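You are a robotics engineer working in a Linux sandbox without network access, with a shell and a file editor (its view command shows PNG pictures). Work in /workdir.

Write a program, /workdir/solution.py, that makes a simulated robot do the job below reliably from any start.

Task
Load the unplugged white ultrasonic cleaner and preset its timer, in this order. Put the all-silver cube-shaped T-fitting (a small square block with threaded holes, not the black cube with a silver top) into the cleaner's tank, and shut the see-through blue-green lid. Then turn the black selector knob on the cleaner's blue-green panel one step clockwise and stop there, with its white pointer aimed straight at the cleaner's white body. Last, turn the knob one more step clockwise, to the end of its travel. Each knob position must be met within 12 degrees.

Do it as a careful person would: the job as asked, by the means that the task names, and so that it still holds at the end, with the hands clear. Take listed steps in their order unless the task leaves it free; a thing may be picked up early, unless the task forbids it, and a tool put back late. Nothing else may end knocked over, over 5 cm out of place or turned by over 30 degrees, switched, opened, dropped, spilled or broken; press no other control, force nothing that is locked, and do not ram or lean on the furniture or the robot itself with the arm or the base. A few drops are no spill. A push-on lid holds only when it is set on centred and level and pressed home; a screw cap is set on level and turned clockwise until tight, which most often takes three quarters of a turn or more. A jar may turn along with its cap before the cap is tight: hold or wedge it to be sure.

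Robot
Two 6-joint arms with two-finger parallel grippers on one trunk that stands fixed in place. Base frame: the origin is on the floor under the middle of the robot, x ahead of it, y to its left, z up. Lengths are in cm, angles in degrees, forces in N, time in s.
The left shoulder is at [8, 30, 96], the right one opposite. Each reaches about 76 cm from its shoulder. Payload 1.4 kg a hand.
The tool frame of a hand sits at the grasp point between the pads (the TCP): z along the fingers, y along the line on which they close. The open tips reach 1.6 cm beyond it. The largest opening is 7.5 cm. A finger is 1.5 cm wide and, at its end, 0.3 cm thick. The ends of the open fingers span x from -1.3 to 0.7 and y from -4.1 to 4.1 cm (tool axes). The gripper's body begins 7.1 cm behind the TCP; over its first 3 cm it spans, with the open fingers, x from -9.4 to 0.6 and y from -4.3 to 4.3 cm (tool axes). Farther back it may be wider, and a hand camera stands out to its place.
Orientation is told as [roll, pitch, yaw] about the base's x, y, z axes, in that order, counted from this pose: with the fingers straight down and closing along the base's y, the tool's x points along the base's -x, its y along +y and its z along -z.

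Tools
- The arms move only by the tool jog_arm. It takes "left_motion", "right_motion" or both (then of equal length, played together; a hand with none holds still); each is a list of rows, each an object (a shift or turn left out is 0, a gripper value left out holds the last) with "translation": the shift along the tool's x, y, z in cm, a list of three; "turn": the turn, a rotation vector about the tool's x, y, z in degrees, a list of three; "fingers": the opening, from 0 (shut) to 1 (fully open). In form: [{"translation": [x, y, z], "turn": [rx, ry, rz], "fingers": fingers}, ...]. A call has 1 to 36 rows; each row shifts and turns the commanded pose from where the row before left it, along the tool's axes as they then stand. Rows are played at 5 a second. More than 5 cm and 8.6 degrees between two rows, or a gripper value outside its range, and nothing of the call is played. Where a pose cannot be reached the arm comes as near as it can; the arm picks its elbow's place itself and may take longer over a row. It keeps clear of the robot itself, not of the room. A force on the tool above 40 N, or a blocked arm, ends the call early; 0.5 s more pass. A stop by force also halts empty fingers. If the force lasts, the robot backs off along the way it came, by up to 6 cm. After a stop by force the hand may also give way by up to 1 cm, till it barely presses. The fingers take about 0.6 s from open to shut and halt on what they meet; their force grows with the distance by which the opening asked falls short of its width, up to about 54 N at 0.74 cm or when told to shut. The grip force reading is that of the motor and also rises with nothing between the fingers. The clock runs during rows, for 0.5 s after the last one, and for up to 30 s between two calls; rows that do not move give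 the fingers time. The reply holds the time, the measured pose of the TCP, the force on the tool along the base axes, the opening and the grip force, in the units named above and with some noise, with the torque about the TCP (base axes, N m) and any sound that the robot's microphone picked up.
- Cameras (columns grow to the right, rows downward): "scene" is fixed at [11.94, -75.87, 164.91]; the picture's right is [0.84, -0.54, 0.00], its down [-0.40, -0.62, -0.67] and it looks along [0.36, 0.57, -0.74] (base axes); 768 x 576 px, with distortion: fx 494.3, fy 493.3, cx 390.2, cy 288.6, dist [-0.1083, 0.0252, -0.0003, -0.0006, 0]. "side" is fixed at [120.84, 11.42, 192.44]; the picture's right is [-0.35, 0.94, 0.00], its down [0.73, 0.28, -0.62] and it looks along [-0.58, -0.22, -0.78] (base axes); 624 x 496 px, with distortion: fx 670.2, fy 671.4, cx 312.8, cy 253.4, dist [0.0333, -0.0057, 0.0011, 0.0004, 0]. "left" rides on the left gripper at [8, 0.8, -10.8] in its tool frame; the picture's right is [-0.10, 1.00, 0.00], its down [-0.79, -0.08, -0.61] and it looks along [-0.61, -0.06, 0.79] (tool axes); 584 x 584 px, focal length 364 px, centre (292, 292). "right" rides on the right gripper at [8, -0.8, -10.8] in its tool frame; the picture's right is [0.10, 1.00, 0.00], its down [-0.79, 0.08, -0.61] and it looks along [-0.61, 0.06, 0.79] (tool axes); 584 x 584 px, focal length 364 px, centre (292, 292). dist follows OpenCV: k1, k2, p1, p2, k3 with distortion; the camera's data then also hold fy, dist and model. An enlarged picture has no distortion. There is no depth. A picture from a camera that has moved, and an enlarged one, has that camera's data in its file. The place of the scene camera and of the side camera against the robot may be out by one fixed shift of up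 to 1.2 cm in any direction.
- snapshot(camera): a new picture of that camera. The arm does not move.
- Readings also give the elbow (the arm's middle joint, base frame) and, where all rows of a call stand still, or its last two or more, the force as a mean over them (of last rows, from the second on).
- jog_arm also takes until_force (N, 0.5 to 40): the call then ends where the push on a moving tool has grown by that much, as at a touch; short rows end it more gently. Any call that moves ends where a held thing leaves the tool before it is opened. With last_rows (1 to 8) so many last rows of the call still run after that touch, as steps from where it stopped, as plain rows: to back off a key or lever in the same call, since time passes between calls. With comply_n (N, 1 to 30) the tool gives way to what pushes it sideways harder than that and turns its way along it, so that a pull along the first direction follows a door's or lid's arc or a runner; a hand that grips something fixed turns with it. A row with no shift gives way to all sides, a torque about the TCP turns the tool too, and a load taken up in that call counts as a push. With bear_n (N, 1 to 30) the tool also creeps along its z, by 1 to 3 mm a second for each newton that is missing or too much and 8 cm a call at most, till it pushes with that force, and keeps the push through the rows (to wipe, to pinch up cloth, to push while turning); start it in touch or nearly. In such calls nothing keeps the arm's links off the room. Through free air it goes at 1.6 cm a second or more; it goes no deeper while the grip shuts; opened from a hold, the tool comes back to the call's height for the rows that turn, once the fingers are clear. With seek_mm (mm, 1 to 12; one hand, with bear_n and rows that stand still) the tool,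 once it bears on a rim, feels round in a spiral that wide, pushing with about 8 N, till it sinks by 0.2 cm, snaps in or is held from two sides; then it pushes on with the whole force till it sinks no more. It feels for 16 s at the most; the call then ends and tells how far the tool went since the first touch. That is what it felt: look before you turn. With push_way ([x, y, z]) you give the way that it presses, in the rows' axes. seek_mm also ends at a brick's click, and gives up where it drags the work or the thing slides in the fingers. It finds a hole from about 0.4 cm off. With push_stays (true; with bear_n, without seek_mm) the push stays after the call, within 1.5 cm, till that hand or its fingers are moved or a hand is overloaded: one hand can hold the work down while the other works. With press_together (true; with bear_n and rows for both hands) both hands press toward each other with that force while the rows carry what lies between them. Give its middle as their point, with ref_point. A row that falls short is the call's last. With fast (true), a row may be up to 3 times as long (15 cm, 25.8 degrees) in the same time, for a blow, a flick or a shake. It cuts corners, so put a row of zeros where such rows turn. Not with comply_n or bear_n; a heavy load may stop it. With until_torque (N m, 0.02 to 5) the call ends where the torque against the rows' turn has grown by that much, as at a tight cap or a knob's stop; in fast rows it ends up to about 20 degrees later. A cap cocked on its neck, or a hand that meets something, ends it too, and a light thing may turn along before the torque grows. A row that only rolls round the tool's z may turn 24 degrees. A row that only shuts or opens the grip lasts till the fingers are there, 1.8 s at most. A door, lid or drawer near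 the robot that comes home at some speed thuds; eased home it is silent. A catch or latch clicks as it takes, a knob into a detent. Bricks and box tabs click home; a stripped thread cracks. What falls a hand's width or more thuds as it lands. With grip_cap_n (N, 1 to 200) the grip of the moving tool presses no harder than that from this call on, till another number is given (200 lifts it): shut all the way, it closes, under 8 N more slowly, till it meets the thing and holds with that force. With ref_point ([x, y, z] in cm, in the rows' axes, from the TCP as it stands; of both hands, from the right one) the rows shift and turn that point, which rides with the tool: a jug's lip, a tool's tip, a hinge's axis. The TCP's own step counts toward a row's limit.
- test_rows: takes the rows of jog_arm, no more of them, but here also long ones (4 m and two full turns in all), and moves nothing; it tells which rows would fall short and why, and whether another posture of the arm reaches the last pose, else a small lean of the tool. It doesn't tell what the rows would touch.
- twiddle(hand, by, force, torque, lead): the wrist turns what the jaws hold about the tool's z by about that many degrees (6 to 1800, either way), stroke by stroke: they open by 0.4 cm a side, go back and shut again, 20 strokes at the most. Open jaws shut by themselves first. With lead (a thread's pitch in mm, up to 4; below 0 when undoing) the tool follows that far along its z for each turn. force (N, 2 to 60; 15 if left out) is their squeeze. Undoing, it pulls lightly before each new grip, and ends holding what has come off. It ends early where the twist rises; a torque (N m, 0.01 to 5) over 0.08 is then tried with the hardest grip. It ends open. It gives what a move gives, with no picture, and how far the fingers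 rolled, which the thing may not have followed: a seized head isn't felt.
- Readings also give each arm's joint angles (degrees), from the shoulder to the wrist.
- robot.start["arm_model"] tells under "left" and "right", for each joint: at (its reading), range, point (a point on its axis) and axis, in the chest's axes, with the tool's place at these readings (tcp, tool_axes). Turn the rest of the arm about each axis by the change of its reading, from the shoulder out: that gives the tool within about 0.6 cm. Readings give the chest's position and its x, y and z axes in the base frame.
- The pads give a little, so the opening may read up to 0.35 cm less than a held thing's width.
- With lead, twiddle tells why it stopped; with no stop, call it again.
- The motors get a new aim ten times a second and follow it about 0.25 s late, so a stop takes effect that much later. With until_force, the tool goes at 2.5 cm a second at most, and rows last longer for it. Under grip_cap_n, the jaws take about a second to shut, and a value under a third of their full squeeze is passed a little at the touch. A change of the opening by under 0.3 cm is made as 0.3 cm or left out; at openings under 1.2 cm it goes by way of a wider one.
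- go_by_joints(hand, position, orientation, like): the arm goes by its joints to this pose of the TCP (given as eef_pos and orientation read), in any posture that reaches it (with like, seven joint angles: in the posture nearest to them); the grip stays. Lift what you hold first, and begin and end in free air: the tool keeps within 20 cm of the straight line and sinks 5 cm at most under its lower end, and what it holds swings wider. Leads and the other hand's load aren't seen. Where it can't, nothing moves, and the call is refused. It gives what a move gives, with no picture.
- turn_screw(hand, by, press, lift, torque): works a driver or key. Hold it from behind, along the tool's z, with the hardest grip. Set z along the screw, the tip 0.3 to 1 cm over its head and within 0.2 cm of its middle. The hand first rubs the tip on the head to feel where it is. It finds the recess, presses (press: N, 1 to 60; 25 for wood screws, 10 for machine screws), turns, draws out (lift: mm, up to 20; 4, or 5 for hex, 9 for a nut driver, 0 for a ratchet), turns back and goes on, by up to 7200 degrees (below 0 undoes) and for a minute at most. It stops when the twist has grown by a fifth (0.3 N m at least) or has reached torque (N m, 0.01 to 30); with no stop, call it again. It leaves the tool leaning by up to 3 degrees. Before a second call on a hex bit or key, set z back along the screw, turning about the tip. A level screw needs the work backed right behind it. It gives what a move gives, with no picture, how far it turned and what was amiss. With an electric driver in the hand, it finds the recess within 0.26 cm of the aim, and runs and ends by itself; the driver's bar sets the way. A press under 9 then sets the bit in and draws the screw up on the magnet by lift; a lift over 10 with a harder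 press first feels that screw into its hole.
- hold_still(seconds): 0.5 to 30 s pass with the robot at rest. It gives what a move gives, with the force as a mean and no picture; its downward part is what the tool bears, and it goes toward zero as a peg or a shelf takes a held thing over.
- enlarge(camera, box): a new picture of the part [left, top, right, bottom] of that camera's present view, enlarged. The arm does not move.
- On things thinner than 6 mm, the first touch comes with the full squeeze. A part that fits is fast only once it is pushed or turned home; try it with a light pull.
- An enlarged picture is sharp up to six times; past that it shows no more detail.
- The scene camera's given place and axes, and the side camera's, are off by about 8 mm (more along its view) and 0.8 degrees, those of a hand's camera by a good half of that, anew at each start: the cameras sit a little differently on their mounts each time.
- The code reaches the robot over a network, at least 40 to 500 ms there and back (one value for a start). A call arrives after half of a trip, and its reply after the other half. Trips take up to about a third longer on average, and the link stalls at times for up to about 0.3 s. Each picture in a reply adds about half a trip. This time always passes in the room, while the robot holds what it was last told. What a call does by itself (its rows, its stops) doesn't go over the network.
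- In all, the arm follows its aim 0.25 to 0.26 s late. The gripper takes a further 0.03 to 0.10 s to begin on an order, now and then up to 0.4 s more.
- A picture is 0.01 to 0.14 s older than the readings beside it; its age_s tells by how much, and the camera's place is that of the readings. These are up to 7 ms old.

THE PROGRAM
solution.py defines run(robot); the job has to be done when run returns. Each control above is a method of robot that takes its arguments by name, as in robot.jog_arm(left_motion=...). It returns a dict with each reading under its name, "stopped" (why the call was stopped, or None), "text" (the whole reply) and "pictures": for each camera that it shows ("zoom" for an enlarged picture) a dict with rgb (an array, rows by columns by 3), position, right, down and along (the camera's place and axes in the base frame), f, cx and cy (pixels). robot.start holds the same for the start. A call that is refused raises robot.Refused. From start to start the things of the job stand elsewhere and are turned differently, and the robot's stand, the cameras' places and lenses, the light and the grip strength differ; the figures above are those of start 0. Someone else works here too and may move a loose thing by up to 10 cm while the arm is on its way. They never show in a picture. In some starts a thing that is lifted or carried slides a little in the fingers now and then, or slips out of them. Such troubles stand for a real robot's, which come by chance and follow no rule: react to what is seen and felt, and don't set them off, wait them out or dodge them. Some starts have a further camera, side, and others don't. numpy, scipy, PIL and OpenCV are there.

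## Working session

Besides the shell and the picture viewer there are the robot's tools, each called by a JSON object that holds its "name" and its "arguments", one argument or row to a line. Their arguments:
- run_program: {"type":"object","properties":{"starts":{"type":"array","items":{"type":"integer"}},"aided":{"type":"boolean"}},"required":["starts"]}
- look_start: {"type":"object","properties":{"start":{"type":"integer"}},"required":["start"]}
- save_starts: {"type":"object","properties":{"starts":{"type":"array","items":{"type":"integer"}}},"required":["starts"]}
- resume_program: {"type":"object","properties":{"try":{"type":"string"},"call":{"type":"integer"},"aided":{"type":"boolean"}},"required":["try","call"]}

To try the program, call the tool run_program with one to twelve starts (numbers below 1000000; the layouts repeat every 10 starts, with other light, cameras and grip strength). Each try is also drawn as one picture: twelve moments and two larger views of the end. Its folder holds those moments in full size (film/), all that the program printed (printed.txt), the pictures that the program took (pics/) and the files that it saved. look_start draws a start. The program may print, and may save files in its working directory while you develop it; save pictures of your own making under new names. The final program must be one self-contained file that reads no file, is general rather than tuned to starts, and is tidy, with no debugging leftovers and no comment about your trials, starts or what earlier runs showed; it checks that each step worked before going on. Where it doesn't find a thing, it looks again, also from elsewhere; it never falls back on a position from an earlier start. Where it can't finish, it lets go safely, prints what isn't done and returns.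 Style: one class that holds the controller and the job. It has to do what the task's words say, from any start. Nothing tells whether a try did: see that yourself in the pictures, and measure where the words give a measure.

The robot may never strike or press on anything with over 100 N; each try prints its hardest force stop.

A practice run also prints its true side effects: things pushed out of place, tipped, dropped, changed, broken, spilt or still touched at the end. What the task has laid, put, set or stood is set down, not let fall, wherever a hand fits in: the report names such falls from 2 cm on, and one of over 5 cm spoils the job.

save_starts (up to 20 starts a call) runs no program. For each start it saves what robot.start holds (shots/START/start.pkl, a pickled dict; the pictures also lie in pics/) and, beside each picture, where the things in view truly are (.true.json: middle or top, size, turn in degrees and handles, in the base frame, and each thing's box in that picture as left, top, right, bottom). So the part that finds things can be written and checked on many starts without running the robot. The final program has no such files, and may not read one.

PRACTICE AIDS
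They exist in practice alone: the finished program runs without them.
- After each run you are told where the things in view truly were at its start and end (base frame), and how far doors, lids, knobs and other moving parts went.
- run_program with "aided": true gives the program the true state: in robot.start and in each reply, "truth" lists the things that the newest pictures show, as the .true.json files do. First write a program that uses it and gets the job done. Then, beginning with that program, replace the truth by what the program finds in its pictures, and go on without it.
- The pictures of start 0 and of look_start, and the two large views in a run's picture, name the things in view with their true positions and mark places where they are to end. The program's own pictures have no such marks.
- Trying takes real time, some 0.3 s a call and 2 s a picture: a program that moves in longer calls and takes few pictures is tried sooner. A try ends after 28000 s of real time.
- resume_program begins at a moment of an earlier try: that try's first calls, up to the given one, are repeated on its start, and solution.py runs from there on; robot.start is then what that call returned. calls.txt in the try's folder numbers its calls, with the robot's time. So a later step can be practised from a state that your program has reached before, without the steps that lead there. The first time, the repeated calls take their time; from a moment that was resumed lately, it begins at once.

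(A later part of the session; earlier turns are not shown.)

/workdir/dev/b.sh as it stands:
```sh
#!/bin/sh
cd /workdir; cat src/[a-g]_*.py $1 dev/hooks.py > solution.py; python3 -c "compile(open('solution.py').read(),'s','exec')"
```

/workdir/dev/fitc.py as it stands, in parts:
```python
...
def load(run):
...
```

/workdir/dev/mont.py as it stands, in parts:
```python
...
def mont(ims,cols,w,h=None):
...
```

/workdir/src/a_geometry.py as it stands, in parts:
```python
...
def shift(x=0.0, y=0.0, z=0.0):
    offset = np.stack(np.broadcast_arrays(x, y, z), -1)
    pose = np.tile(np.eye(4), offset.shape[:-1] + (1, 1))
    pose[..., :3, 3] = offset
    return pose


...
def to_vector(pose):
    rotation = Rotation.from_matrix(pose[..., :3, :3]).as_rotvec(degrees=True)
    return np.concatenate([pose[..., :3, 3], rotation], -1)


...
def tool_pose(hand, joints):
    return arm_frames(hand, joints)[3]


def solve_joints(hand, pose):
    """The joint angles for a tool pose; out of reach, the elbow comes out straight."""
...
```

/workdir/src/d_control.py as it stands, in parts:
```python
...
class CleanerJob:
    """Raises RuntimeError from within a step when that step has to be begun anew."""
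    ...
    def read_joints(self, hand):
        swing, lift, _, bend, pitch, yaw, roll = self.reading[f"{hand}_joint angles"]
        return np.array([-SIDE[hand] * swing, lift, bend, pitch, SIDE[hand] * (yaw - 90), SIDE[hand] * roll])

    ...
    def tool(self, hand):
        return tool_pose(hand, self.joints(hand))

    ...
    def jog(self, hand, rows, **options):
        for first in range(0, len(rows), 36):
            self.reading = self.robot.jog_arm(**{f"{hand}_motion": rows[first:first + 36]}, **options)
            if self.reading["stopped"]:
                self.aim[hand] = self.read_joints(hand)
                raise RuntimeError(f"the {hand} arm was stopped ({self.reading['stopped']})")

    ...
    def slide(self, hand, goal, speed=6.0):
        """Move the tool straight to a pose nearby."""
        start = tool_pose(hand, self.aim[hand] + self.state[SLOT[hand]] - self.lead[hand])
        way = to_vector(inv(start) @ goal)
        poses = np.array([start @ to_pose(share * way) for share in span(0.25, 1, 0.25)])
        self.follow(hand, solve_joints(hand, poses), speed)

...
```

{"name": "run_program", "arguments": {
  "starts": [2],
  "aided": true
}}

```text
start 2: the program ran to its end; ended at 245 s after 144 calls; force stops 0; side effects: none; picture: runs/008_start2/film.png
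truly, at the start (base frame, cm): tee fitting middle [60.7, -34.5, 77.0], turned -127.0 degrees; ultrasonic cleaner middle [48.1, -4.5, 81.4], turned -57.0 degrees; cleaner lid middle [57.3, 1.5, 93.7], turned to 105.0 degrees (shut 0.0, open 105.0); cleaner timer dial middle [40.3, -4.9, 81.9], turned to -50.0 degrees (shut -50.0, open 50.0); zip bag middle [33.8, -48.7, 76.4], turned -135.0 degrees; zip bag middle [35.9, -47.3, 76.5], turned -135.0 degrees; zip bag middle [40.0, -45.9, 76.6], turned -135.0 degrees; zip bag middle [38.7, -47.0, 77.0], turned -139.0 degrees; zip bag middle [37.1, -43.0, 76.6], turned -136.0 degrees; foil pouch middle [45.5, -62.5, 76.9], turned -136.0 degrees; zip bag middle [41.8, -41.2, 76.4], turned -135.0 degrees; foil pouch middle [49.1, -55.8, 77.0], turned -135.0 degrees; fitting collar middle [47.7, -47.1, 77.6], turned 175.0 degrees; wide compression fitting middle [47.7, -47.1, 77.1], turned 175.0 degrees; foil pouch middle [51.0, -63.1, 77.0], turned -136.0 degrees; fitting collar middle [49.2, -44.9, 77.6], turned 30.0 degrees
truly, at the end (base frame, cm): tee fitting middle [50.0, -3.4, 82.0], turned -149.0 degrees; ultrasonic cleaner middle [48.0, -4.5, 81.4], turned -57.0 degrees; cleaner lid middle [49.8, -3.4, 87.3], turned to -0.0 degrees (shut 0.0, open 105.0); cleaner timer dial middle [40.2, -4.8, 81.9], turned to 50.0 degrees (shut -50.0, open 50.0); fitting collar middle [43.1, -35.1, 77.6], turned -135.0 degrees; barbed fitting middle [43.1, -35.1, 77.1], turned -135.0 degrees; zip bag middle [37.1, -43.0, 76.6], turned -136.0 degrees; zip bag middle [38.7, -47.0, 77.0], turned -139.0 degrees; fitting collar middle [44.6, -32.5, 77.4], turned -63.0 degrees; zip bag middle [41.8, -41.2, 76.4], turned -135.0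 degrees; fitting collar middle [46.2, -34.3, 77.4], turned -35.0 degrees; hose fitting middle [44.6, -32.5, 76.9], turned -63.0 degrees; zip bag middle [35.9, -47.3, 76.5], turned -135.0 degrees; fitting collar middle [46.5, -30.5, 77.4], turned -61.0 degrees; zip bag middle [40.0, -45.9, 76.6], turned -135.0 degrees; hose fitting middle [46.2, -34.3, 76.9], turned -35.0 degrees
truly, parts that move: cleaner lid turns from 0 (shut) to 105 (open) degrees: 105 at the start, -0 to 105 on the way, -0 at the end; cleaner timer dial turns from -50 (shut) to 50 (open) degrees: -50 at the start, -50 to 50 on the way, 50 at the end; cleaner start button slides from 0 (shut) to 2 (open) mm: -0 at the start, -0 to -0 on the way, -0 at the end; elbow fitting swivel turns from 0 (shut) to 360 (open) degrees: -0 at the start, -0 to -0 on the way, -0 at the end; elbow fitting swivel turns from 0 (shut) to 360 (open) degrees: -0 at the start, -0 to -0 on the way, -0 at the end; elbow fitting swivel turns from 0 (shut) to 360 (open) degrees: -0 at the start, -0 to -0 on the way, -0 at the end; angled fitting swivel turns from 0 (shut) to 360 (open) degrees: 0 at the start, 0 to 0 on the way, 0 at the end; angled fitting swivel turns from 0 (shut) to 360 (open) degrees: 0 at the start, 0 to 0 on the way, 0 at the end
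```

```bash
cd /workdir && grep -v "TRUTH ultrasonic cleaner [cp]" runs/008_start2/log.txt | sed -e "s/jog_arm {'\(.\)[a-z]*_motion': /\1/" -e 's/  */ /g' -e 's/None//g' -e 's/ M \[[^]]*\]//' -e 's/ q \[.*//' | cut -c1-150 | grep -v -e travel -e enlarge -e snapshot | sed -n 12,175p
```

```text
 keep 0 cleaner scene {'lid': 105.0, 'share': 0.84}
 learn [-0.23 0.06 -1.53 -0.27 0.46 0.29] 1.09
 [ 0. 0. 0. 0. 0. 0. 0. 0. 0. 0. 0. 0. 0.01 -0.22 -0.65 0.39 -0.18 0.13 0. 0. 0. 0. 0. 0. 48.64 -4.35 75.88 -58.4 0. 0. ]
 keep 1 whole scene {}
 keep 2 tee scene {}
 keep 3 whole side {}
 keep 4 tee side {}
#11 r14} 20.1 [40.33, -3.11, 102.03] F [2.6, 1.0, 1.0] gap 7.5 0.0  []
 TRUTH cleaner start button [[43.4, -9.8, 81.1], , , -0.0]
 lag right [ 0.11 0.24 0.45 -0.15 -0.3 -0.18] step [0. 0. 0. 0. 0. 0.]
 keep 5 cleaner right {'lid': 105.0, 'share': 0.9}
 learn [-0.33 2.64 0.2 1.67 0.65 -1.53] 2.99
#13 r13} 24.5 [43.71, -6.96, 101.77] F [5.1, 4.3, 3.0] gap 7.5 0.0  []
 lag right [-0.26 -0.68 0.27 -0.17 0.31 0.4 ] step [0. 0. 0. 0. 0. 0.]
 keep 6 cleaner right {'lid': 105.0, 'share': 0.85}
 learn [-0.02 -0.18 0.05 -0.42 0.23 -0.21] 1.26
#15 r8} 28.1 [42.71, -7.47, 101.36] F [9.3, 4.8, 4.7] gap 7.5 0.1  []
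 lag right [-0.34 -0.59 0.07 -0.16 0.21 -0.25] step [0. 0. 0. 0. 0. 0.]
 keep 7 cleaner right {'lid': 105.0, 'share': 0.85}
 learn [-0.09 -0.01 0.14 -0.07 0.15 0.16] 1.03
 [ 0. 0. 0. 0. 0. 0. -0.12 0.05 0.24 0.58 -0.14 2.41 -0.75 -0.18 -0.71 0.39 -0.57 -0.21 0. 0. 0. 0. 0. 0. 50.05 -3.44 75.88 -57.9 0. 0. ]
#17 r13} 32.6 [56.87, -33.49, 89.73] F [-4.9, 0.7, 0.1] gap 7.5 0.0  []
 lag right [-0.25 0.92 -0.59 -0.3 0. -0.13] step [0. 0. 0. 0. 0. 0.]
 keep 8 whole right {}
 keep 9 tee right {}
 pick 4.28 [53. 25. 0.]
#20 r2} 35.5 [56.88, -33.54, 89.73] F [-3.4, 0.6, -1.1] gap 4.21 0.1  []
#21 r9} 38.4 [60.81, -34.72, 83.55] F [-4.7, 1.8, 0.7] gap 4.21 0.0  []
 lag right [-0.12 -0.3 1.53 -0.72 0.25 0.29] step [0. 0. 0. 0. 0. 0.]
#22 r2} 39.7 [60.81, -34.73, 83.56] F [-5.6, 0.9, -0.3] gap 4.21 0.1  []
 lag right [-0.12 -0.3 1.63 -0.72 0.25 0.29] step [0. 0. 0. 0. 0. 0.]
 settle [ 0.37 0.22 0.36 -0.56 0.09 0.05]
#23 r2} 41.0 [60.31, -34.76, 82.54] F [1.6, -0.2, 0.3] gap 4.21 0.1  []
 lag right [-0.13 -0.77 1.3 -0.77 0.27 0.14] step [-0.11 -0.27 1.47 -0.65 0.22 0.26]
 settle [-0.33 -0.2 -0.45 0.61 -0.42 -0.16]
#24 r2} 42.3 [60.48, -34.79, 82.56] F [-6.7, 0.7, -1.7] gap 4.21 0.0  []
 lag right [-0.15 -1.21 1.04 -0.38 0.31 0.04] step [-0.02 -0.45 -0.15 -0.11 0.04 -0.1 ]
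 settle [-0.26 -0.05 -0.51 0.29 -0.23 -0.01]
#25 r2} 43.6 [60.44, -34.75, 82.82] F [10.4, -2.9, -0.3] gap 4.21 0.0  []
 lag right [-0.17 -1.16 0.5 -0.14 0.36 0.04] step [-0.02 -0.45 -0.24 0.34 0.04 -0.1 ]
 settle [-0.16 -0.11 -0.22 0.22 -0.18 -0.07]
#26 r2} 44.9 [60.38, -34.67, 82.89] F [-9.7, 1.9, -1.3] gap 4.21 0.0  []
 lag right [-0.19 -1.16 0.09 -0.19 0.4 0.02] step [-0.02 0. -0.51 0.25 0.04 -0.01]
 keep 10 near right {}
 keep 11 tee scene {}
#29 r4} 47.9 [60.61, -34.79, 80.89] F [8.3, -1.2, -0.1] gap 4.21 0.0  []
 lag right [-0.09 -0.98 0.82 -0.41 0.1 -0.08] step [ 0. 0.19 1.04 -1.24 0. 0. ]
 settle [ 0.16 0.07 0.25 -0.07 0.32 0.12]
#30 r2} 49.2 [60.42, -34.75, 80.49] F [11.4, -2.5, -1.3] gap 4.21 0.0  []
 lag right [-0.02 -0.52 -0.43 0.27 -0.13 -0.18] step [ 0.07 0.16 0.24 -0.22 -0.23 -0.1 ]
 settle [-0.12 -0.13 -0.08 0.17 0.17 0.01]
#31 r2} 50.5 [60.69, -34.73, 80.96] F [-4.8, 0.4, -1.5] gap 4.21 0.0  []
 lag right [-0.05 -0.09 -0.54 0.37 -0.35 -0.18] step [ 0.07 0.43 -1.11 0.59 -0.23 -0.1 ]
 settle [ 0.26 0.03 0.26 -0.18 0.41 0.19]
#32 r2} 52.2 [60.83, -34.76, 81.32] F [-8.0, 1.3, 0.6] gap 4.21 0.0  []
 lag right [-0.07 0.15 0.45 -0.19 -0.38 0. ] step [-0.02 0.43 -0.21 0.14 -0.23 -0.01]
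 settle [ 0.46 0.22 0.57 -0.52 0.39 0.1 ]
#33 r2} 53.5 [60.46, -34.77, 80.58] F [4.6, -0.8, 0.9] gap 4.21 0.1  []
 lag right [ 0.01 0. 0.52 -0.38 -0.43 0.17] step [-0.02 0.25 0.87 -0.49 -0.05 0.17]
#34 r4} 55.2 [60.66, -34.79, 78.69] F [-1.3, 0.9, -0.1] gap 4.21 0.2  []
 lag right [ 0.01 0.58 0.72 -0.65 -0.43 0.17] step [ 0. 0.39 0.67 -1.06 0. 0. ]
 settle [ 0.25 0.11 0.52 -0.25 0.19 -0.14]
#35 r2} 56.6 [60.58, -34.66, 77.98] F [-12.7, 1.7, 1.5] gap 4.21 0.0  []
 lag right [-0.12 0.79 -0.24 0.28 -0.27 0.34] step [ 0.07 0.41 0.33 -0.47 -0.05 0.17]
 settle [-0.02 -0.06 -0.19 -0.19 -0.02 0. ]
#36 r2} 57.9 [60.5, -34.84, 77.85] F [-8.9, 1.7, 0.0] gap 4.21 0.0  []
 lag right [-0.03 0.52 -0.18 0.27 -0.14 0.2 ] step [-0.11 0.23 -0.84 0.79 0.13 0.17]
 settle [-0.22 0.02 -0.16 0.04 -0.22 -0.03]
#37 r2} 59.2 [60.61, -34.83, 78.12] F [-8.6, 1.3, 0.2] gap 4.21 0.1  []
 lag right [-0.06 0.1 0.7 -0.35 -0.01 0.1 ] step [ 0.07 -0.22 -0.03 0.07 0.13 -0.1 ]
 settle [-0.02 0.04 -0.02 0.08 -0.22 0.06]
 keep 12 near right {}
#39 r2} 61.3 [60.67, -34.78, 78.12] F [-0.6, 0.1, 1.1] gap 2.28 60.1  []
 TRUTH tee fitting [[60.9, -34.6, 77.0], -127.0, 0, ]
#40 r6} 63.5 [60.06, -34.7, 81.39] F [-1.5, 0.5, -1.9] gap 2.28 59.8  []
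 TRUTH tee fitting [[60.2, -34.5, 80.2], -127.0, 2, ]
 lag right [-0.06 -0.96 -0.85 0.74 -0.01 0.2 ] step [ 0. -0.05 -2.74 2.79 -0. -0. ]
 keep 13 held right {}
 plan_tank right 1.2 1.2 [90. 25. 0.] 0.0 0.0
#42 r15} 68.2 [49.51, -3.32, 90.58] F [6.3, 4.2, -0.6] gap 2.28 60.2  []
 TRUTH tee fitting [[49.7, -3.6, 89.4], -148.0, 1, ]
 lag right [-0.07 -1.4 0.81 -0.87 -0.2 -0.23] step [0. 0. 0. 0. 0. 0.]
#43 r2} 69.6 [49.5, -3.3, 90.56] F [6.6, 3.5, 0.3] gap 2.28 60.5  []
 lag right [-0.07 -1.4 0.81 -0.87 -0.2 -0.23] step [ 0. 0. 0. 0. -0. 0.]
 settle [-0.46 -0.1 -0.72 0.25 -1.46 0.28]
#44 r2} 70.9 [49.56, -3.38, 91.28] F [3.9, 2.1, -0.4] gap 2.28 59.8  []
 TRUTH tee fitting [[49.7, -3.6, 90.1], -148.0, 0, ]
 lag right [ 0.08 -1.06 0.13 -0.46 -0.37 -0.24] step [-0.06 -1.26 0.73 -0.79 -0.18 -0.21]
 settle [-0.15 0.06 -0.06 0.14 -0.06 -0.09]
#45 r2} 72.2 [49.56, -3.36, 91.3] F [-1.4, -0.7, -2.6] gap 2.28 60.2  []
 lag right [ 0.1 -0.98 -0.3 -0.26 -0.55 -0.26] step [ 0.12 0.18 -0.53 0.29 -0.18 -0.03]
 settle [-0.17 -0.03 -0.1 0.19 -0.16 -0. ]
#46 r2} 73.5 [49.74, -3.24, 91.75] F [-1.2, -1.5, -1.5] gap 2.28 60.1  []
 TRUTH tee fitting [[50.0, -3.6, 90.6], -148.0, 1, ]
 lag right [ 0.03 -0.89 0.06 -0.36 -0.23 -0.19] step [ 0.03 0.09 -0.44 0.2 -0.18 -0.03]
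 settle [ 0.2 0.03 0.18 -0.28 0.33 -0.01]
#47 r2} 74.9 [49.7, -3.3, 91.56] F [4.4, 2.5, -0.3] gap 2.28 59.9  []
 TRUTH tee fitting [[50.0, -3.6, 90.3], -148.0, 0, ]
 lag right [-0.03 -0.7 -0.17 -0.03 0.05 -0.13] step [-0.06 0.09 0.28 -0.07 0.27 0.06]
 keep 14 pre right {}
#49 r5} 77.5 [49.99, -3.14, 88.37] F [-0.5, 0.2, 0.9] gap 2.28 60.0  []
 TRUTH tee fitting [[50.3, -3.4, 87.2], -148.0, 2, ]
 lag right [-0.03 0.53 0.5 -0.42 0.05 -0.13] step [ 0. 0.52 1.7 -2.22 -0. -0. ]
 settle [ 1.04 0.04 1.13 -0.3 1.83 -0. ]
#50 r2} 78.9 [49.54, -3.27, 86.81] F [-6.0, -4.7, -0.4] gap 2.28 59.8  []
 TRUTH tee fitting [[49.8, -3.6, 85.7], -148.0, 0, ]
 lag right [-0.09 0.51 0.02 -0.08 0.02 -0.06] step [-0.06 1.29 0.42 -0.06 0.27 0.06]
 settle [-0.09 -0.06 -0.05 0.02 0.03 -0.01]
#51 r9} 81.7 [49.8, -3.18, 83.09] F [-1.5, -1.8, 5.4] gap 2.28 59.9  []
 TRUTH tee fitting [[50.0, -3.4, 82.0], -148.0, 1, ]
 lag right [ 0.01 0.82 1.05 -1.12 0.02 -0.06] step [ 0. 0.88 1.12 -2.01 0. 0. ]
#53 r2} 83.8 [49.8, -3.18, 82.85] F [-0.8, -0.5, 2.2] gap 3.27 0.1  []
 TRUTH tee fitting [[50.1, -3.4, 82.0], -148.0, 0, ]
#55 r5} 86.3 [49.48, -3.47, 85.34] F [0.7, 0.5, -3.1] gap 3.27 0.0  []
 lag right [ 0.11 -1.09 -0.28 0.42 -0.08 -0.06] step [ 0. -0.62 -1.55 2.17 -0. 0. ]
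#56 r5} 88.3 [49.47, -3.43, 89.77] F [0.1, -0.6, -1.2] gap 3.27 0.0  []
 lag right [ 0.01 -0.92 -0.74 0.71 0.02 -0.06] step [ 0. -0.19 -2.24 2.43 0. 0. ]
#57 r2} 89.8 [49.44, -3.37, 89.88] F [-2.0, -0.3, -1.7] gap 7.5 0.2  []
#58 r5} 91.8 [46.11, -5.63, 94.27] F [7.8, 5.9, 2.4] gap 7.5 0.1  []
 lag right [ 0.26 -0.6 -0.13 0.97 -0.17 -0.46] step [0. 0. 0. 0. 0. 0.]
 keep 15 tank right {}
 plan_lid left 0.6 0.89 [ -1. 180. 45. 0. 20. 0.]
 plan_lid right -0.72 -0.13 [ -1. 180. 0. -50. 20. 0.]
#60 r15} 97.0 [35.34, -37.37, 108.19] F [2.0, -0.2, 2.4] gap 7.5 0.0  []
 lag right [-0.48 -0.45 0.36 -0.18 0.24 -0.11] step [0. 0. 0. 0. 0. 0.]
#61 l15} 101.1 [44.78, 2.85, 100.33] F [-6.1, 4.7, -2.8] gap 7.5 0.0  []
 lag left [-0.15 0.69 -0.71 0.35 -0.23 -0.17] step [0. 0. 0. 0. 0. 0.]
 keep 16 cleaner left {'lid': 105.0, 'share': 0.8}
 learn [-2.45 1.55 -1.27 0.94 5.19 -0.75] 25.63
#63 l13} 105.7 [40.18, -3.34, 98.98] F [-1.3, 2.0, -0.5] gap 7.5 0.0  []
 lag left [-0.03 1.12 -1.26 0.71 0.12 0.32] step [0. 0. 0. 0. 0. 0.]
 keep 17 cleaner left {'lid': 105.0, 'share': 0.91}
 learn [-0.18 0.43 0.49 -0.09 0.95 -0.15] 14.13
#65 l7} 109.1 [42.5, 3.46, 98.31] F [-1.4, 1.1, -0.8] gap 7.5 0.1  []
 lag left [ 0.35 -0.33 -0.28 0.1 -0.69 -0.39] step [0. 0. 0. 0. 0. 0.]
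 keep 18 cleaner left {'lid': 105.0, 'share': 0.9}
 learn [-0.02 -0.07 -0.32 -0.47 0.41 0.37] 3.53
 plan_lid left 0.57 0.89 [ -1. 180. 60. 0. 20. 0.]
#67 l2} 112.0 [42.58, 3.44, 98.31] F [3.5, -2.6, 1.2] gap 2.44 0.1  []
#68 l9} 115.0 [52.6, 13.95, 101.05] F [-6.0, -0.7, -0.9] gap 2.44 0.0  []
 lag left [ 0.16 0.74 -0.16 0.53 -0.39 -0.36] step [0. 8. 0. 0. 0. 0.]
#69 l4} 116.7 [53.42, 11.75, 99.44] F [-1.5, 0.1, 0.0] gap 2.44 0.1  []
 lag left [-0.22 0.75 -0.31 -0.28 0.49 0.1 ] step [-0.71 0.78 -0.23 -1.1 0.49 0.75]
 settle [ 0.23 0.25 0.42 -0.24 0.32 -0.11]
#70 l2} 118.0 [53.7, 11.53, 99.03] F [-7.3, 0.7, -2.8] gap 2.44 0.0  []
 lag left [-0.12 0.73 -0.49 0.26 0.43 -0.22] step [-0.2 0.68 -0.28 -0.25 0.44 0.09]
 settle [ 0.06 0.02 -0.08 0.02 0.21 0. ]
 keep 19 pre left {}
#72 l4} 120.3 [54.69, 9.24, 97.48] F [-1.0, 0.5, -0.1] gap 2.44 0.0  []
 lag left [-0.13 0.57 -0.15 -0.4 0.67 0.13] step [-0.66 0.91 -0.48 -0.89 0.48 0.65]
#74 l24} 126.7 [43.3, 1.82, 90.01] F [-0.2, -0.2, 2.2] gap 2.44 0.2  []
 TRUTH cleaner lid [[50.2, -3.2, 89.3], , , 16.7]
 lag left [-0.18 0.35 0.28 -0.48 0.6 -0.23] step [ -4.58 5.8 4.61 -12.4 8.53 -8.95]
#75 l2} 128.0 [43.29, 1.82, 90.0] F [0.0, 0.8, 1.4] gap 2.44 0.1  []
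 TRUTH cleaner lid [[50.2, -3.2, 89.3], , , 16.6]
 lag left [-0.18 0.35 0.28 -0.48 0.6 -0.23] step [-0. -0. 0. 0. 0. 0.]
 settle [ 0.14 -0.05 -0.19 -0.05 0.17 0.31]
#76 l2} 129.3 [43.23, 1.89, 89.92] F [0.1, -1.3, 2.3] gap 2.44 0.1  []
 TRUTH cleaner lid [[50.2, -3.2, 89.2], , , 16.2]
 lag left [-0.16 0.05 0.59 -0.68 0.64 -0.02] step [ 0.02 -0.3 0.51 -0.2 0.14 -0.29]
 settle [ 0.05 0.05 -0.15 -0.2 0. -0.23]
#78 l9} 132.7 [42.74, 1.53, 87.64] F [1.1, 0.1, 2.5] gap 2.44 0.0  []
 TRUTH cleaner lid [[50.0, -3.3, 87.8], , , 4.4]
 lag left [-0.28 0.21 0.35 -0.76 0.78 -0.28] step [-0.77 2.36 0.41 -3.5 1.77 -2.58]
```

View /workdir/runs/008_start2/film.png

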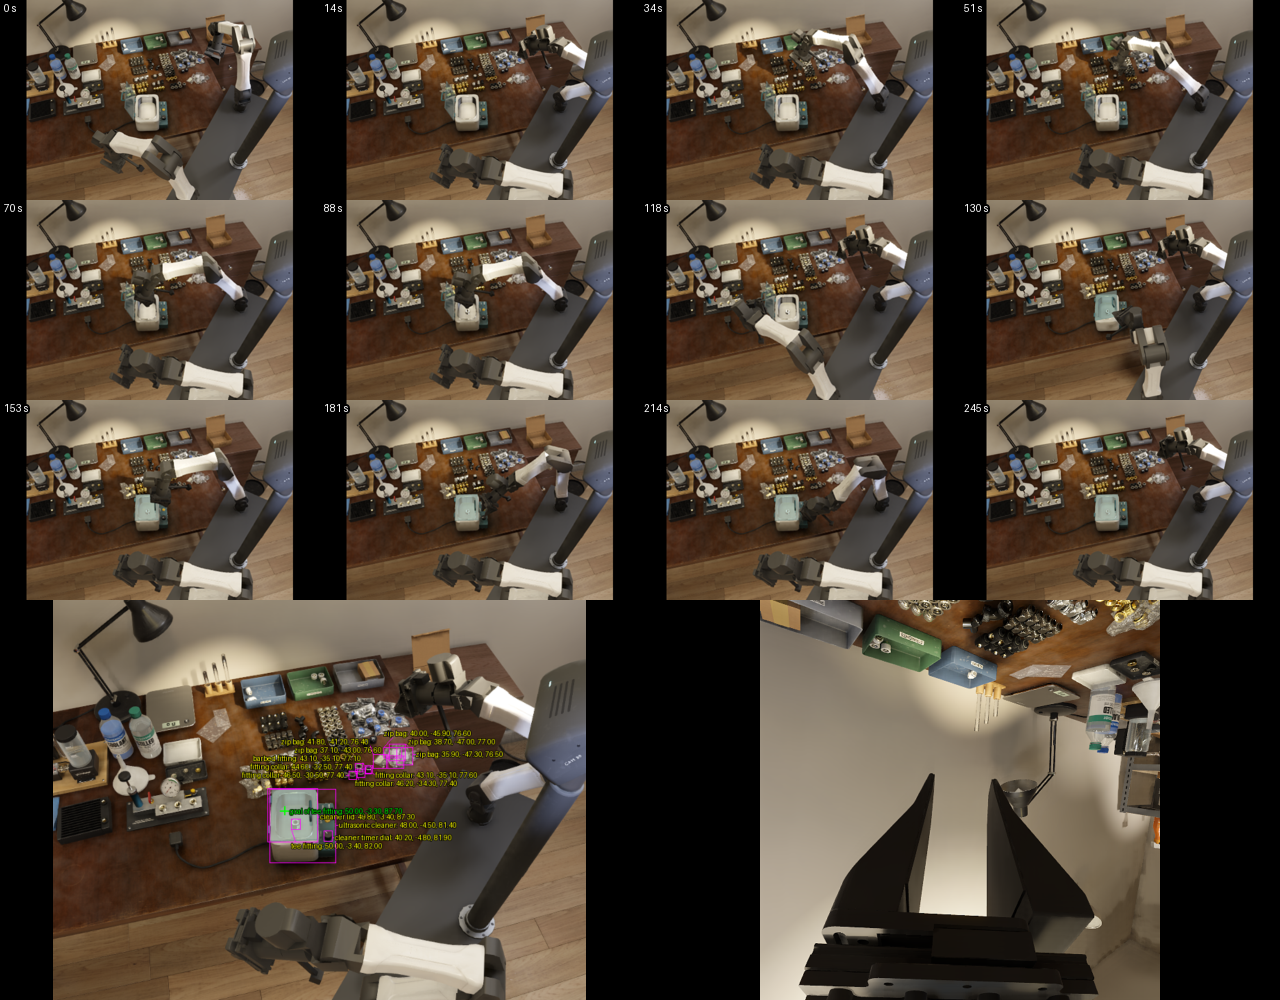

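```bash
cd /workdir && cat > dev/l.sh <<'EOF'
#!/bin/sh
grep -v "TRUTH ultrasonic cleaner [cp]" /workdir/runs/$1/log.txt | sed -e "s/jog_arm {'\(.\)[a-z]*_motion': /\1/" -e 's/  */ /g' -e 's/None//g' -e 's/ M \[[^]]*\]//' -e 's/ q \[.*//' -e 's/ \[\]$//' | cut -c1-${2:-150} | grep -v -e travel -e enlarge -e snapshot -e ' lag '
EOF
chmod +x dev/l.sh; dev/l.sh 008_start2 | sed -n '/^#78/,$p' | grep -v settle | grep -e TRUTH -e heard -e learn -e plan -e 'gap 2' ; python3 - <<'EOF'
import re,numpy as np
import matplotlib
EOF
```

```text
#78 l9} 132.7 [42.74, 1.53, 87.64] F [1.1, 0.1, 2.5] gap 2.44 0.0 
 TRUTH cleaner lid [[50.0, -3.3, 87.8], , , 4.4]
#80 l15} 137.3 [39.25, 3.57, 87.25] F [2.6, -1.8, -1.2] gap 2.44 0.0 
 TRUTH cleaner lid [[49.9, -3.3, 87.3], , , -0.0]
#81 l6} 139.4 [39.25, 3.7, 92.18] F [0.8, 0.7, -2.4] gap 2.44 0.1 
 plan_knob left 50 0.28 0.38 [65. 50. 0.]
 plan_knob right 50 0.76 0.86 [90. 50. 0.]
#83 l17} 144.9 [33.69, 38.75, 105.74] F [0.6, -0.8, -2.1] gap 2.44 0.0 
 plan_knob right 50 0.76 0.86 [90. 50. 0.]
 learn [-0.27 -0.14 -0.17 0.46 0.01 0.05] 4.4
 plan_knob right 50 0.76 0.86 [90. 50. 0.]
#100 r2, 'grip_cap_n': 15} 172.2 [39.47, -5.38, 83.07] F [-0.4, -0.4, 1.5] gap 2.39 14.2 
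 TRUTH cleaner timer dial [[40.3, -4.9, 81.9], , , -49.9]
 TRUTH cleaner start button [[43.3, -9.8, 81.1], , , -0.0]
#101 r5} 174.2 [39.36, -5.18, 83.14] F [-0.6, 0.4, 3.9] gap 2.39 13.8 
 TRUTH cleaner timer dial [[40.3, -4.9, 81.9], , , -36.1]
 TRUTH cleaner timer dial [[40.3, -4.9, 81.9], , , -36.0]
 TRUTH cleaner timer dial [[40.3, -4.9, 81.9], , , -35.8]
#112 r2, 'grip_cap_n': 15} 190.0 [39.51, -5.41, 82.97] F [0.2, 0.3, 1.3] gap 2.35 17.3 
#113 r10} 192.9 [39.25, -4.88, 82.99] F [-2.1, -2.3, 0.2] gap 2.35 17.0 
 TRUTH cleaner timer dial [[40.3, -4.9, 81.9], , , -4.4]
#125 r2, 'grip_cap_n': 15} 210.6 [39.49, -5.33, 82.99] F [-0.9, -1.0, 1.2] gap 2.39 17.2 
 TRUTH cleaner timer dial [[40.3, -4.9, 81.9], , , -4.0]
#126 r14} 214.3 [39.23, -4.63, 82.99] F [-2.9, -3.2, 1.1] gap 2.37 17.1  ['heard: click']
 TRUTH cleaner timer dial [[40.3, -4.9, 81.9], , , 45.3]
#137 r2, 'grip_cap_n': 15} 231.2 [39.54, -5.3, 82.99] F [-0.1, 0.2, 1.1] gap 2.37 18.8 
 TRUTH cleaner timer dial [[40.3, -4.9, 81.9], , , 45.6]
#138 r14} 235.1 [39.29, -4.52, 82.94] F [-1.5, -6.0, 1.0] gap 2.37 18.5  ['heard: click']
 TRUTH tee fitting [[50.0, -3.4, 82.0], -149.0, 0, ]
 TRUTH ultrasonic cleaner [[48.0, -4.5, 81.4], -57.0, 0, ]
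 TRUTH cleaner lid [[49.8, -3.4, 87.3], , , -0.0]
 TRUTH cleaner timer dial [[40.2, -4.8, 81.9], , , 50.0]
 TRUTH cleaner start button [[43.2, -9.8, 81.1], , , -0.0]Traceback (most recent call last):
  File "<stdin>", line 2, in <module>
ModuleNotFoundError: No module named 'matplotlib'
```

```bash
cd /workdir && cat > dev/kv.py <<'EOF'
import pickle,cv2,sys
sys.path.insert(0,'/workdir/dev'); from mont import mont
kinds=sys.argv[1].split(','); cols,w=int(sys.argv[2]),int(sys.argv[3]); ims=[]
for r in sys.argv[4:]:
    for i,k in enumerate(pickle.load(open(f'{r}/kept.pkl','rb'))):
        if k['kind'] in kinds or str(i) in kinds or k['kind']+':'+k['picture']['camera'] in kinds:
            im=k['picture']['rgb'][...,::-1].copy(); cv2.putText(im,f"{r.split('start')[-1]}:{i}",(5,34),0,1.3,(0,255,0),3); ims.append(im)
cv2.imwrite('/workdir/dev/m0.png',mont(ims,cols,w,w))
EOF
python3 dev/kv.py near,held,pre,tank,knob 5 320 runs/008_start2
```

```text
(no output)
```

View /workdir/dev/m0.png

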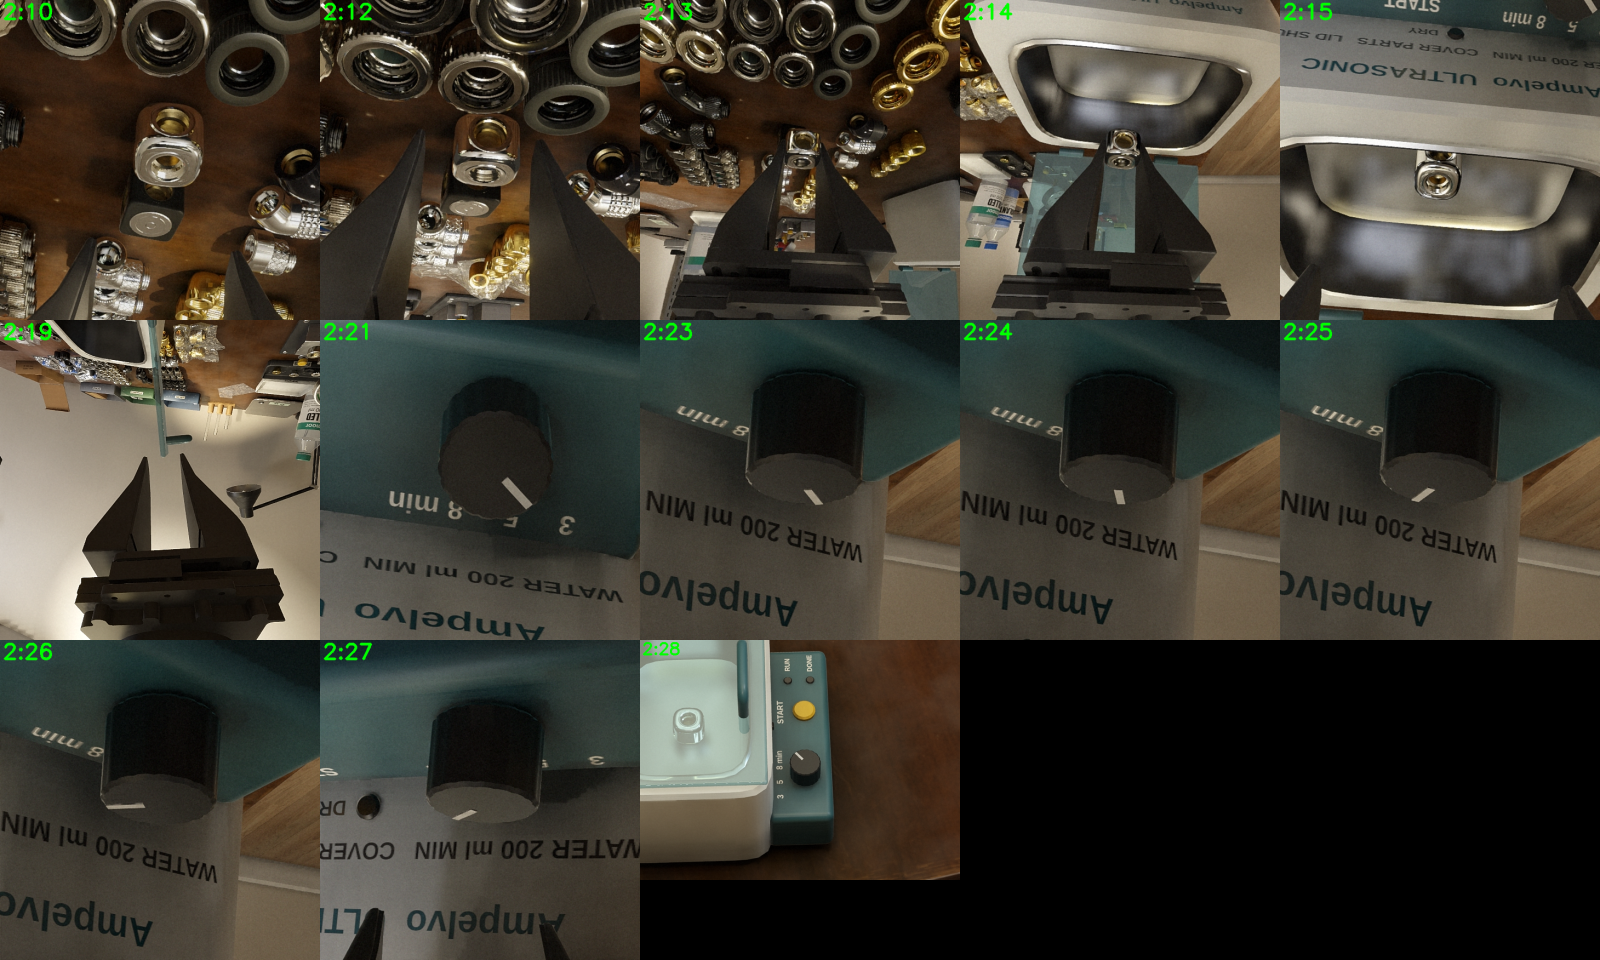

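```bash
cd /workdir && cat > dev/exp2.py <<'EOF'

def run(robot):
    j=CleanerJob(robot); h='right'; G=j.tool(h); q0=j.read_joints(h)
    def show(t): j.note('X',t,(j.tool(h)-G)[:3,3],'aim',(tool_pose(h,j.aim[h])-G)[:3,3],'lag',j.aim[h]-j.read_joints(h),'q',j.read_joints(h)-q0)
    def rows(P):
        P=np.array([tool_pose(h,j.aim[h]),*P]); j.aim[h]=solve_joints(h,P[-1])
        j.jog(h,[{"translation": s[:3], "turn": s[3:]} for s in to_vector(inv(P[:-1])@P[1:]).tolist()])
    j.slide(h,shift(z=-3)@G); show('down')
    for i in range(3): rows([shift(z=-3+.02*(-1)**i)@G]); show('tiny')
    for i in range(10): rows([shift(z=-3+.2*(i+1))@G]); show('up.2')
    for i in range(10): rows([shift(z=-1-.2*(i+1))@G]); show('down.2')
    for z in (3,0,3,0):
        j.slide(h,shift(z=z)@G); show('slide')
        q=j.aim[h]; rows([tool_pose(h,q+a*np.array([.5,1,1,-1,1,1])) for a in (1,-.85,.7,-.55,.4,-.25,.1,0)]); show('dither')
    for z in (3,0,3,0):
        j.slide(h,shift(z=z)@G,15); show('fast')
    for z in (3,0,3,0):
        j.slide(h,shift(z=z)@G,2); show('slow')
EOF
dev/b.sh dev/exp2.py
```

```text
(no output)
```

{"name": "resume_program", "arguments": {
  "try": "008_start2",
  "call": 17,
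  "aided": true
}}

```text
start 2: the program ran to its end; ended at 95 s after 40 calls; force stops 0; side effects: none; picture: runs/009_start2/film.png
truly, at the start (base frame, cm): tee fitting middle [60.7, -34.5, 77.0], turned -127.0 degrees; ultrasonic cleaner middle [48.1, -4.5, 81.4], turned -57.0 degrees; cleaner lid middle [57.3, 1.5, 93.7], turned to 105.0 degrees (shut 0.0, open 105.0); cleaner timer dial middle [40.3, -4.9, 81.9], turned to -50.0 degrees (shut -50.0, open 50.0); zip bag middle [33.8, -48.7, 76.4], turned -135.0 degrees; zip bag middle [35.9, -47.3, 76.5], turned -135.0 degrees; zip bag middle [40.0, -45.9, 76.6], turned -135.0 degrees; zip bag middle [38.7, -47.0, 77.0], turned -139.0 degrees; zip bag middle [37.1, -43.0, 76.6], turned -136.0 degrees; foil pouch middle [45.5, -62.5, 76.9], turned -136.0 degrees; zip bag middle [41.8, -41.2, 76.4], turned -135.0 degrees; foil pouch middle [49.1, -55.8, 77.0], turned -135.0 degrees; fitting collar middle [47.7, -47.1, 77.6], turned 175.0 degrees; wide compression fitting middle [47.7, -47.1, 77.1], turned 175.0 degrees; foil pouch middle [51.0, -63.1, 77.0], turned -136.0 degrees; fitting collar middle [49.2, -44.9, 77.6], turned 30.0 degrees
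truly, at the end (base frame, cm): tee fitting middle [60.7, -34.5, 77.0], turned -127.0 degrees; ultrasonic cleaner middle [48.1, -4.5, 81.4], turned -57.0 degrees; cleaner lid middle [57.3, 1.5, 93.7], turned to 105.0 degrees (shut 0.0, open 105.0); cleaner timer dial middle [40.3, -4.9, 81.9], turned to -50.0 degrees (shut -50.0, open 50.0); fitting collar middle [57.0, -36.6, 77.4], turned -102.0 degrees; fitting collar middle [54.2, -33.8, 77.4], turned 34.0 degrees; fitting collar middle [55.3, -38.1, 77.4], turned 100.0 degrees; fitting collar middle [52.5, -35.5, 77.4], turned -38.0 degrees; angled fitting swivel middle [57.0, -30.7, 76.9], turned to 0.0 degrees (shut 0.0, open 360.0); fitting collar middle [58.5, -38.5, 77.4], turned -170.0 degrees; compression fitting middle [54.2, -33.8, 76.8], turned 34.0 degrees; compression fitting middle [57.0, -36.6, 76.8], turned -102.0 degrees; angled fitting middle [56.0, -29.5, 76.9], turned -136.0 degrees; fitting collar middle [56.6, -40.0, 77.4], turned 169.0 degrees; compression fitting middle [55.3, -38.1, 76.8], turned 100.0 degrees; compression fitting middle [52.5, -35.5, 76.8], turned -38.0 degrees
truly, parts that move: cleaner lid turns from 0 (shut) to 105 (open) degrees: 105 at the start, 105 to 105 on the way, 105 at the end; cleaner timer dial turns from -50 (shut) to 50 (open) degrees: -50 at the start, -50 to -50 on the way, -50 at the end; cleaner start button slides from 0 (shut) to 2 (open) mm: -0 at the start, -0 to -0 on the way, -0 at the end; elbow fitting swivel turns from 0 (shut) to 360 (open) degrees: -0 at the start, -0 to -0 on the way, -0 at the end; elbow fitting swivel turns from 0 (shut) to 360 (open) degrees: -0 at the start, -0 to -0 on the way, -0 at the end; elbow fitting swivel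 turns from 0 (shut) to 360 (open) degrees: -0 at the start, -0 to -0 on the way, -0 at the end; angled fitting swivel turns from 0 (shut) to 360 (open) degrees: 0 at the start, 0 to 0 on the way, 0 at the end; angled fitting swivel turns from 0 (shut) to 360 (open) degrees: 0 at the start, 0 to 0 on the way, 0 at the end
```

```bash
cd /workdir && grep ' X ' runs/009_start2/log.txt | sed 's/  */ /g'
```

```text
 X down [ 0.49 -0.13 -2.73] aim [ 0. 0. -3.] lag [ 0.1 -0.5 1.37 -0.17 -0. -0. ] q [-0.1 1.1 4.4 -6.2 0. 0. ]
 X tiny [ 0.43 -0.12 -2.83] aim [ 0. 0. -2.98] lag [ 0.1 -0.51 1.14 -0.03 -0. 0. ] q [-0.1 1.1 4.6 -6.3 0. 0. ]
 X tiny [ 0.43 -0.12 -2.83] aim [ 0. -0. -3.02] lag [ 0.1 -0.5 1.21 -0.11 -0. 0. ] q [-0.1 1.1 4.6 -6.3 0. 0. ]
 X tiny [ 0.43 -0.12 -2.83] aim [ 0. 0. -2.98] lag [ 0.1 -0.51 1.14 -0.03 -0. 0. ] q [-0.1 1.1 4.6 -6.3 0. 0. ]
 X up.2 [ 0.43 -0.13 -2.83] aim [ 0. 0. -2.8] lag [ 0.1 -0.57 0.84 0.33 -0. -0.1 ] q [-0.1 1.1 4.6 -6.3 0. 0.1]
 X up.2 [ 0.39 -0.12 -2.84] aim [ 0. -0. -2.6] lag [ 0.1 -0.63 0.49 0.64 -0. 0. ] q [-0.1 1.1 4.6 -6.2 0. 0. ]
 X up.2 [ 0.27 -0.11 -2.86] aim [ 0. -0. -2.4] lag [ 0.1 -0.7 0.14 0.75 -0. 0. ] q [-0.1 1.1 4.6 -5.9 0. 0. ]
 X up.2 [ 0.24 -0.11 -2.74] aim [ 0. 0. -2.2] lag [ 0.1 -0.75 0.09 0.76 -0. 0. ] q [-0.1 1.1 4.3 -5.5 0. 0. ]
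 X up.2 [ 0.27 -0.2 -2.48] aim [ 0. 0. -2.] lag [ 0.2 -0.7 0.13 0.78 -0. 0. ] q [-0.2 1. 3.9 -5.1 0. 0. ]
 X up.2 [ 0.14 -0.1 -2.54] aim [ 0. -0. -1.8] lag [ 0.1 -0.85 -0.14 0.8 -0. 0. ] q [-0.1 1.1 3.8 -4.7 0. 0. ]
 X up.2 [ 0.29 -0.2 -2.13] aim [ 0. 0. -1.6] lag [ 0.2 -0.9 0.38 0.62 -0. 0. ] q [-0.2 1.1 2.9 -4.1 0. 0. ]
 X up.2 [ 0.27 -0.2 -2. ] aim [ 0. 0. -1.4] lag [ 0.2 -0.84 0.1 0.84 -0. 0. ] q [-0.2 1. 2.8 -3.9 0. 0. ]
 X up.2 [ 0.15 -0.1 -2.03] aim [ 0. 0. -1.2] lag [ 0.1 -0.87 -0.29 0.97 -0. 0. ] q [-0.1 1. 2.8 -3.6 0. 0. ]
 X up.2 [ 0.12 -0.1 -1.86] aim [ 0. 0. -1.] lag [ 0.1 -0.91 -0.29 0.9 -0. 0. ] q [-0.1 1. 2.4 -3.1 0. 0. ]
 X down.2 [ 0.2 -0.19 -1.8 ] aim [ 0. 0. -1.2] lag [ 0.2 -0.87 0.21 0.57 -0. 0. ] q [-0.2 1. 2.3 -3.2 0. 0. ]
 X down.2 [ 0.2 -0.19 -1.8 ] aim [ 0. 0. -1.4] lag [ 0.2 -0.84 0.6 0.14 -0. 0. ] q [-0.2 1. 2.3 -3.2 0. 0. ]
 X down.2 [ 0.31 -0.2 -1.91] aim [ 0. 0. -1.6] lag [ 0.2 -0.9 0.88 0.12 -0. 0. ] q [-0.2 1.1 2.4 -3.6 0. 0. ]
 X down.2 [ 0.3 -0.2 -2.04] aim [ 0. -0. -1.8] lag [ 0.2 -0.85 0.96 -0. -0. 0. ] q [-0.2 1.1 2.7 -3.9 0. 0. ]
 X down.2 [ 0.35 -0.21 -2.03] aim [ 0. 0. -2.] lag [ 0.2 -0.7 1.13 -0.12 -0. 0. ] q [-0.2 1. 2.9 -4.2 0. 0. ]
 X down.2 [ 0.27 -0.2 -2.34] aim [ 0. 0. -2.2] lag [ 0.2 -0.75 0.99 -0.14 -0. 0. ] q [-0.2 1.1 3.4 -4.6 0. 0. ]
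 X down.2 [ 0.31 -0.2 -2.34] aim [ 0. -0. -2.4] lag [ 0.2 -0.7 1.34 -0.45 -0. 0. ] q [-0.2 1.1 3.4 -4.7 0. 0. ]
 X down.2 [ 0.28 -0.2 -2.64] aim [ 0. -0. -2.6] lag [ 0.2 -0.63 0.99 -0.16 -0. 0. ] q [-0.2 1.1 4.1 -5.4 0. 0. ]
 X down.2 [ 0.21 -0.19 -2.96] aim [ 0. 0. -2.8] lag [ 0.2 -0.57 0.64 0.03 -0. 0. ] q [-0.2 1.1 4.8 -6. 0. 0. ]
 X down.2 [ 0.33 -0.2 -2.93] aim [ 0. -0. -3.] lag [ 0.2 -0.5 0.97 -0.07 -0. 0. ] q [-0.2 1.1 4.8 -6.3 0. 0. ]
 X slide [ 0.42 -0.12 3.01] aim [0. 0. 3.] lag [ 0.1 -0.47 0.73 0.44 -0. -0. ] q [-0.1 1. -8.5 6.8 0. 0. ]
 X dither [ 0.23 -0.26 2.5 ] aim [0. 0. 3.] lag [ 0.3 -0.87 0.43 0.34 -0.1 -0. ] q [-0.3 1.4 -8.2 6.9 0.1 0. ]
 X slide [ 0.15 -0.24 -0.83] aim [ 0. 0. -0.] lag [ 0.3 -1.5 0.9 -0.1 -0.1 0.1] q [-0.3 1.5 -0.9 0.1 0.1 -0.1]
 X dither [ 0.2 -0.22 -0.87] aim [ 0. -0. -0.] lag [ 0.3 -1.4 0.6 0.3 -0.2 0.1] q [-0.3 1.4 -0.6 -0.3 0.2 -0.1]
 X slide [ 0.3 -0.32 2.38] aim [ 0. -0. 3.] lag [ 0.4 -0.77 -0.07 0.94 -0.2 0.1 ] q [-0.4 1.3 -7.7 6.3 0.2 -0.1]
 X dither [ 0.21 -0.16 2.12] aim [0. 0. 3.] lag [ 0.2 -1.27 0.33 0.44 -0.1 0.1 ] q [-0.2 1.8 -8.1 6.8 0.1 -0.1]
 X slide [ 0.17 -0.22 -0.99] aim [ 0. -0. 0.] lag [ 0.3 -1.7 0.9 0. -0.2 0.1] q [-0.3 1.7 -0.9 0. 0.2 -0.1]
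 X dither [ 0.2 -0.28 -0.62] aim [0. 0. 0.] lag [ 0.3 -1. 0.4 0.4 -0. 0.1] q [-0.3 1. -0.4 -0.4 0. -0.1]
 X fast [ 0.28 -0.28 2.72] aim [0. 0. 3.] lag [ 0.3 -0.37 -0.07 0.84 -0. 0.1 ] q [-0.3 0.9 -7.7 6.4 0. -0.1]
 X fast [ 0.3 -0.19 -0.25] aim [-0. 0. 0.] lag [ 0.2 -1. 1.2 -0.2 -0. 0.1] q [-0.2 1. -1.2 0.2 0. -0.1]
 X fast [ 0.43 -0.29 3.02] aim [0. 0. 3.] lag [ 0.3 -0.57 0.93 0.34 -0. 0.1 ] q [-0.3 1.1 -8.7 6.9 0. -0.1]
 X fast [ 0.32 -0.2 -0.2 ] aim [-0. 0. 0.] lag [ 0.2 -1.2 1.7 -0.6 -0. 0.1] q [-0.2 1.2 -1.7 0.6 0. -0.1]
 X slow [ 0.29 -0.19 2.68] aim [0. 0. 3.] lag [ 0.2 -0.67 0.43 0.44 -0. 0.1 ] q [-0.2 1.2 -8.2 6.8 0. -0.1]
 X slow [ 0.26 -0.28 -0.47] aim [-0. 0. 0.] lag [ 0.3 -1.3 1.3 -0.3 -0. 0.1] q [-0.3 1.3 -1.3 0.3 0. -0.1]
 X slow [ 0.29 -0.28 2.6 ] aim [0. 0. 3.] lag [ 0.3 -0.67 0.23 0.64 -0. 0.1 ] q [-0.3 1.2 -8. 6.6 0. -0.1]
 X slow [ 0.26 -0.28 -0.51] aim [-0. 0. 0.] lag [ 0.3 -1.3 1.2 -0.2 -0. 0.1] q [-0.3 1.3 -1.2 0.2 0. -0.1]
```

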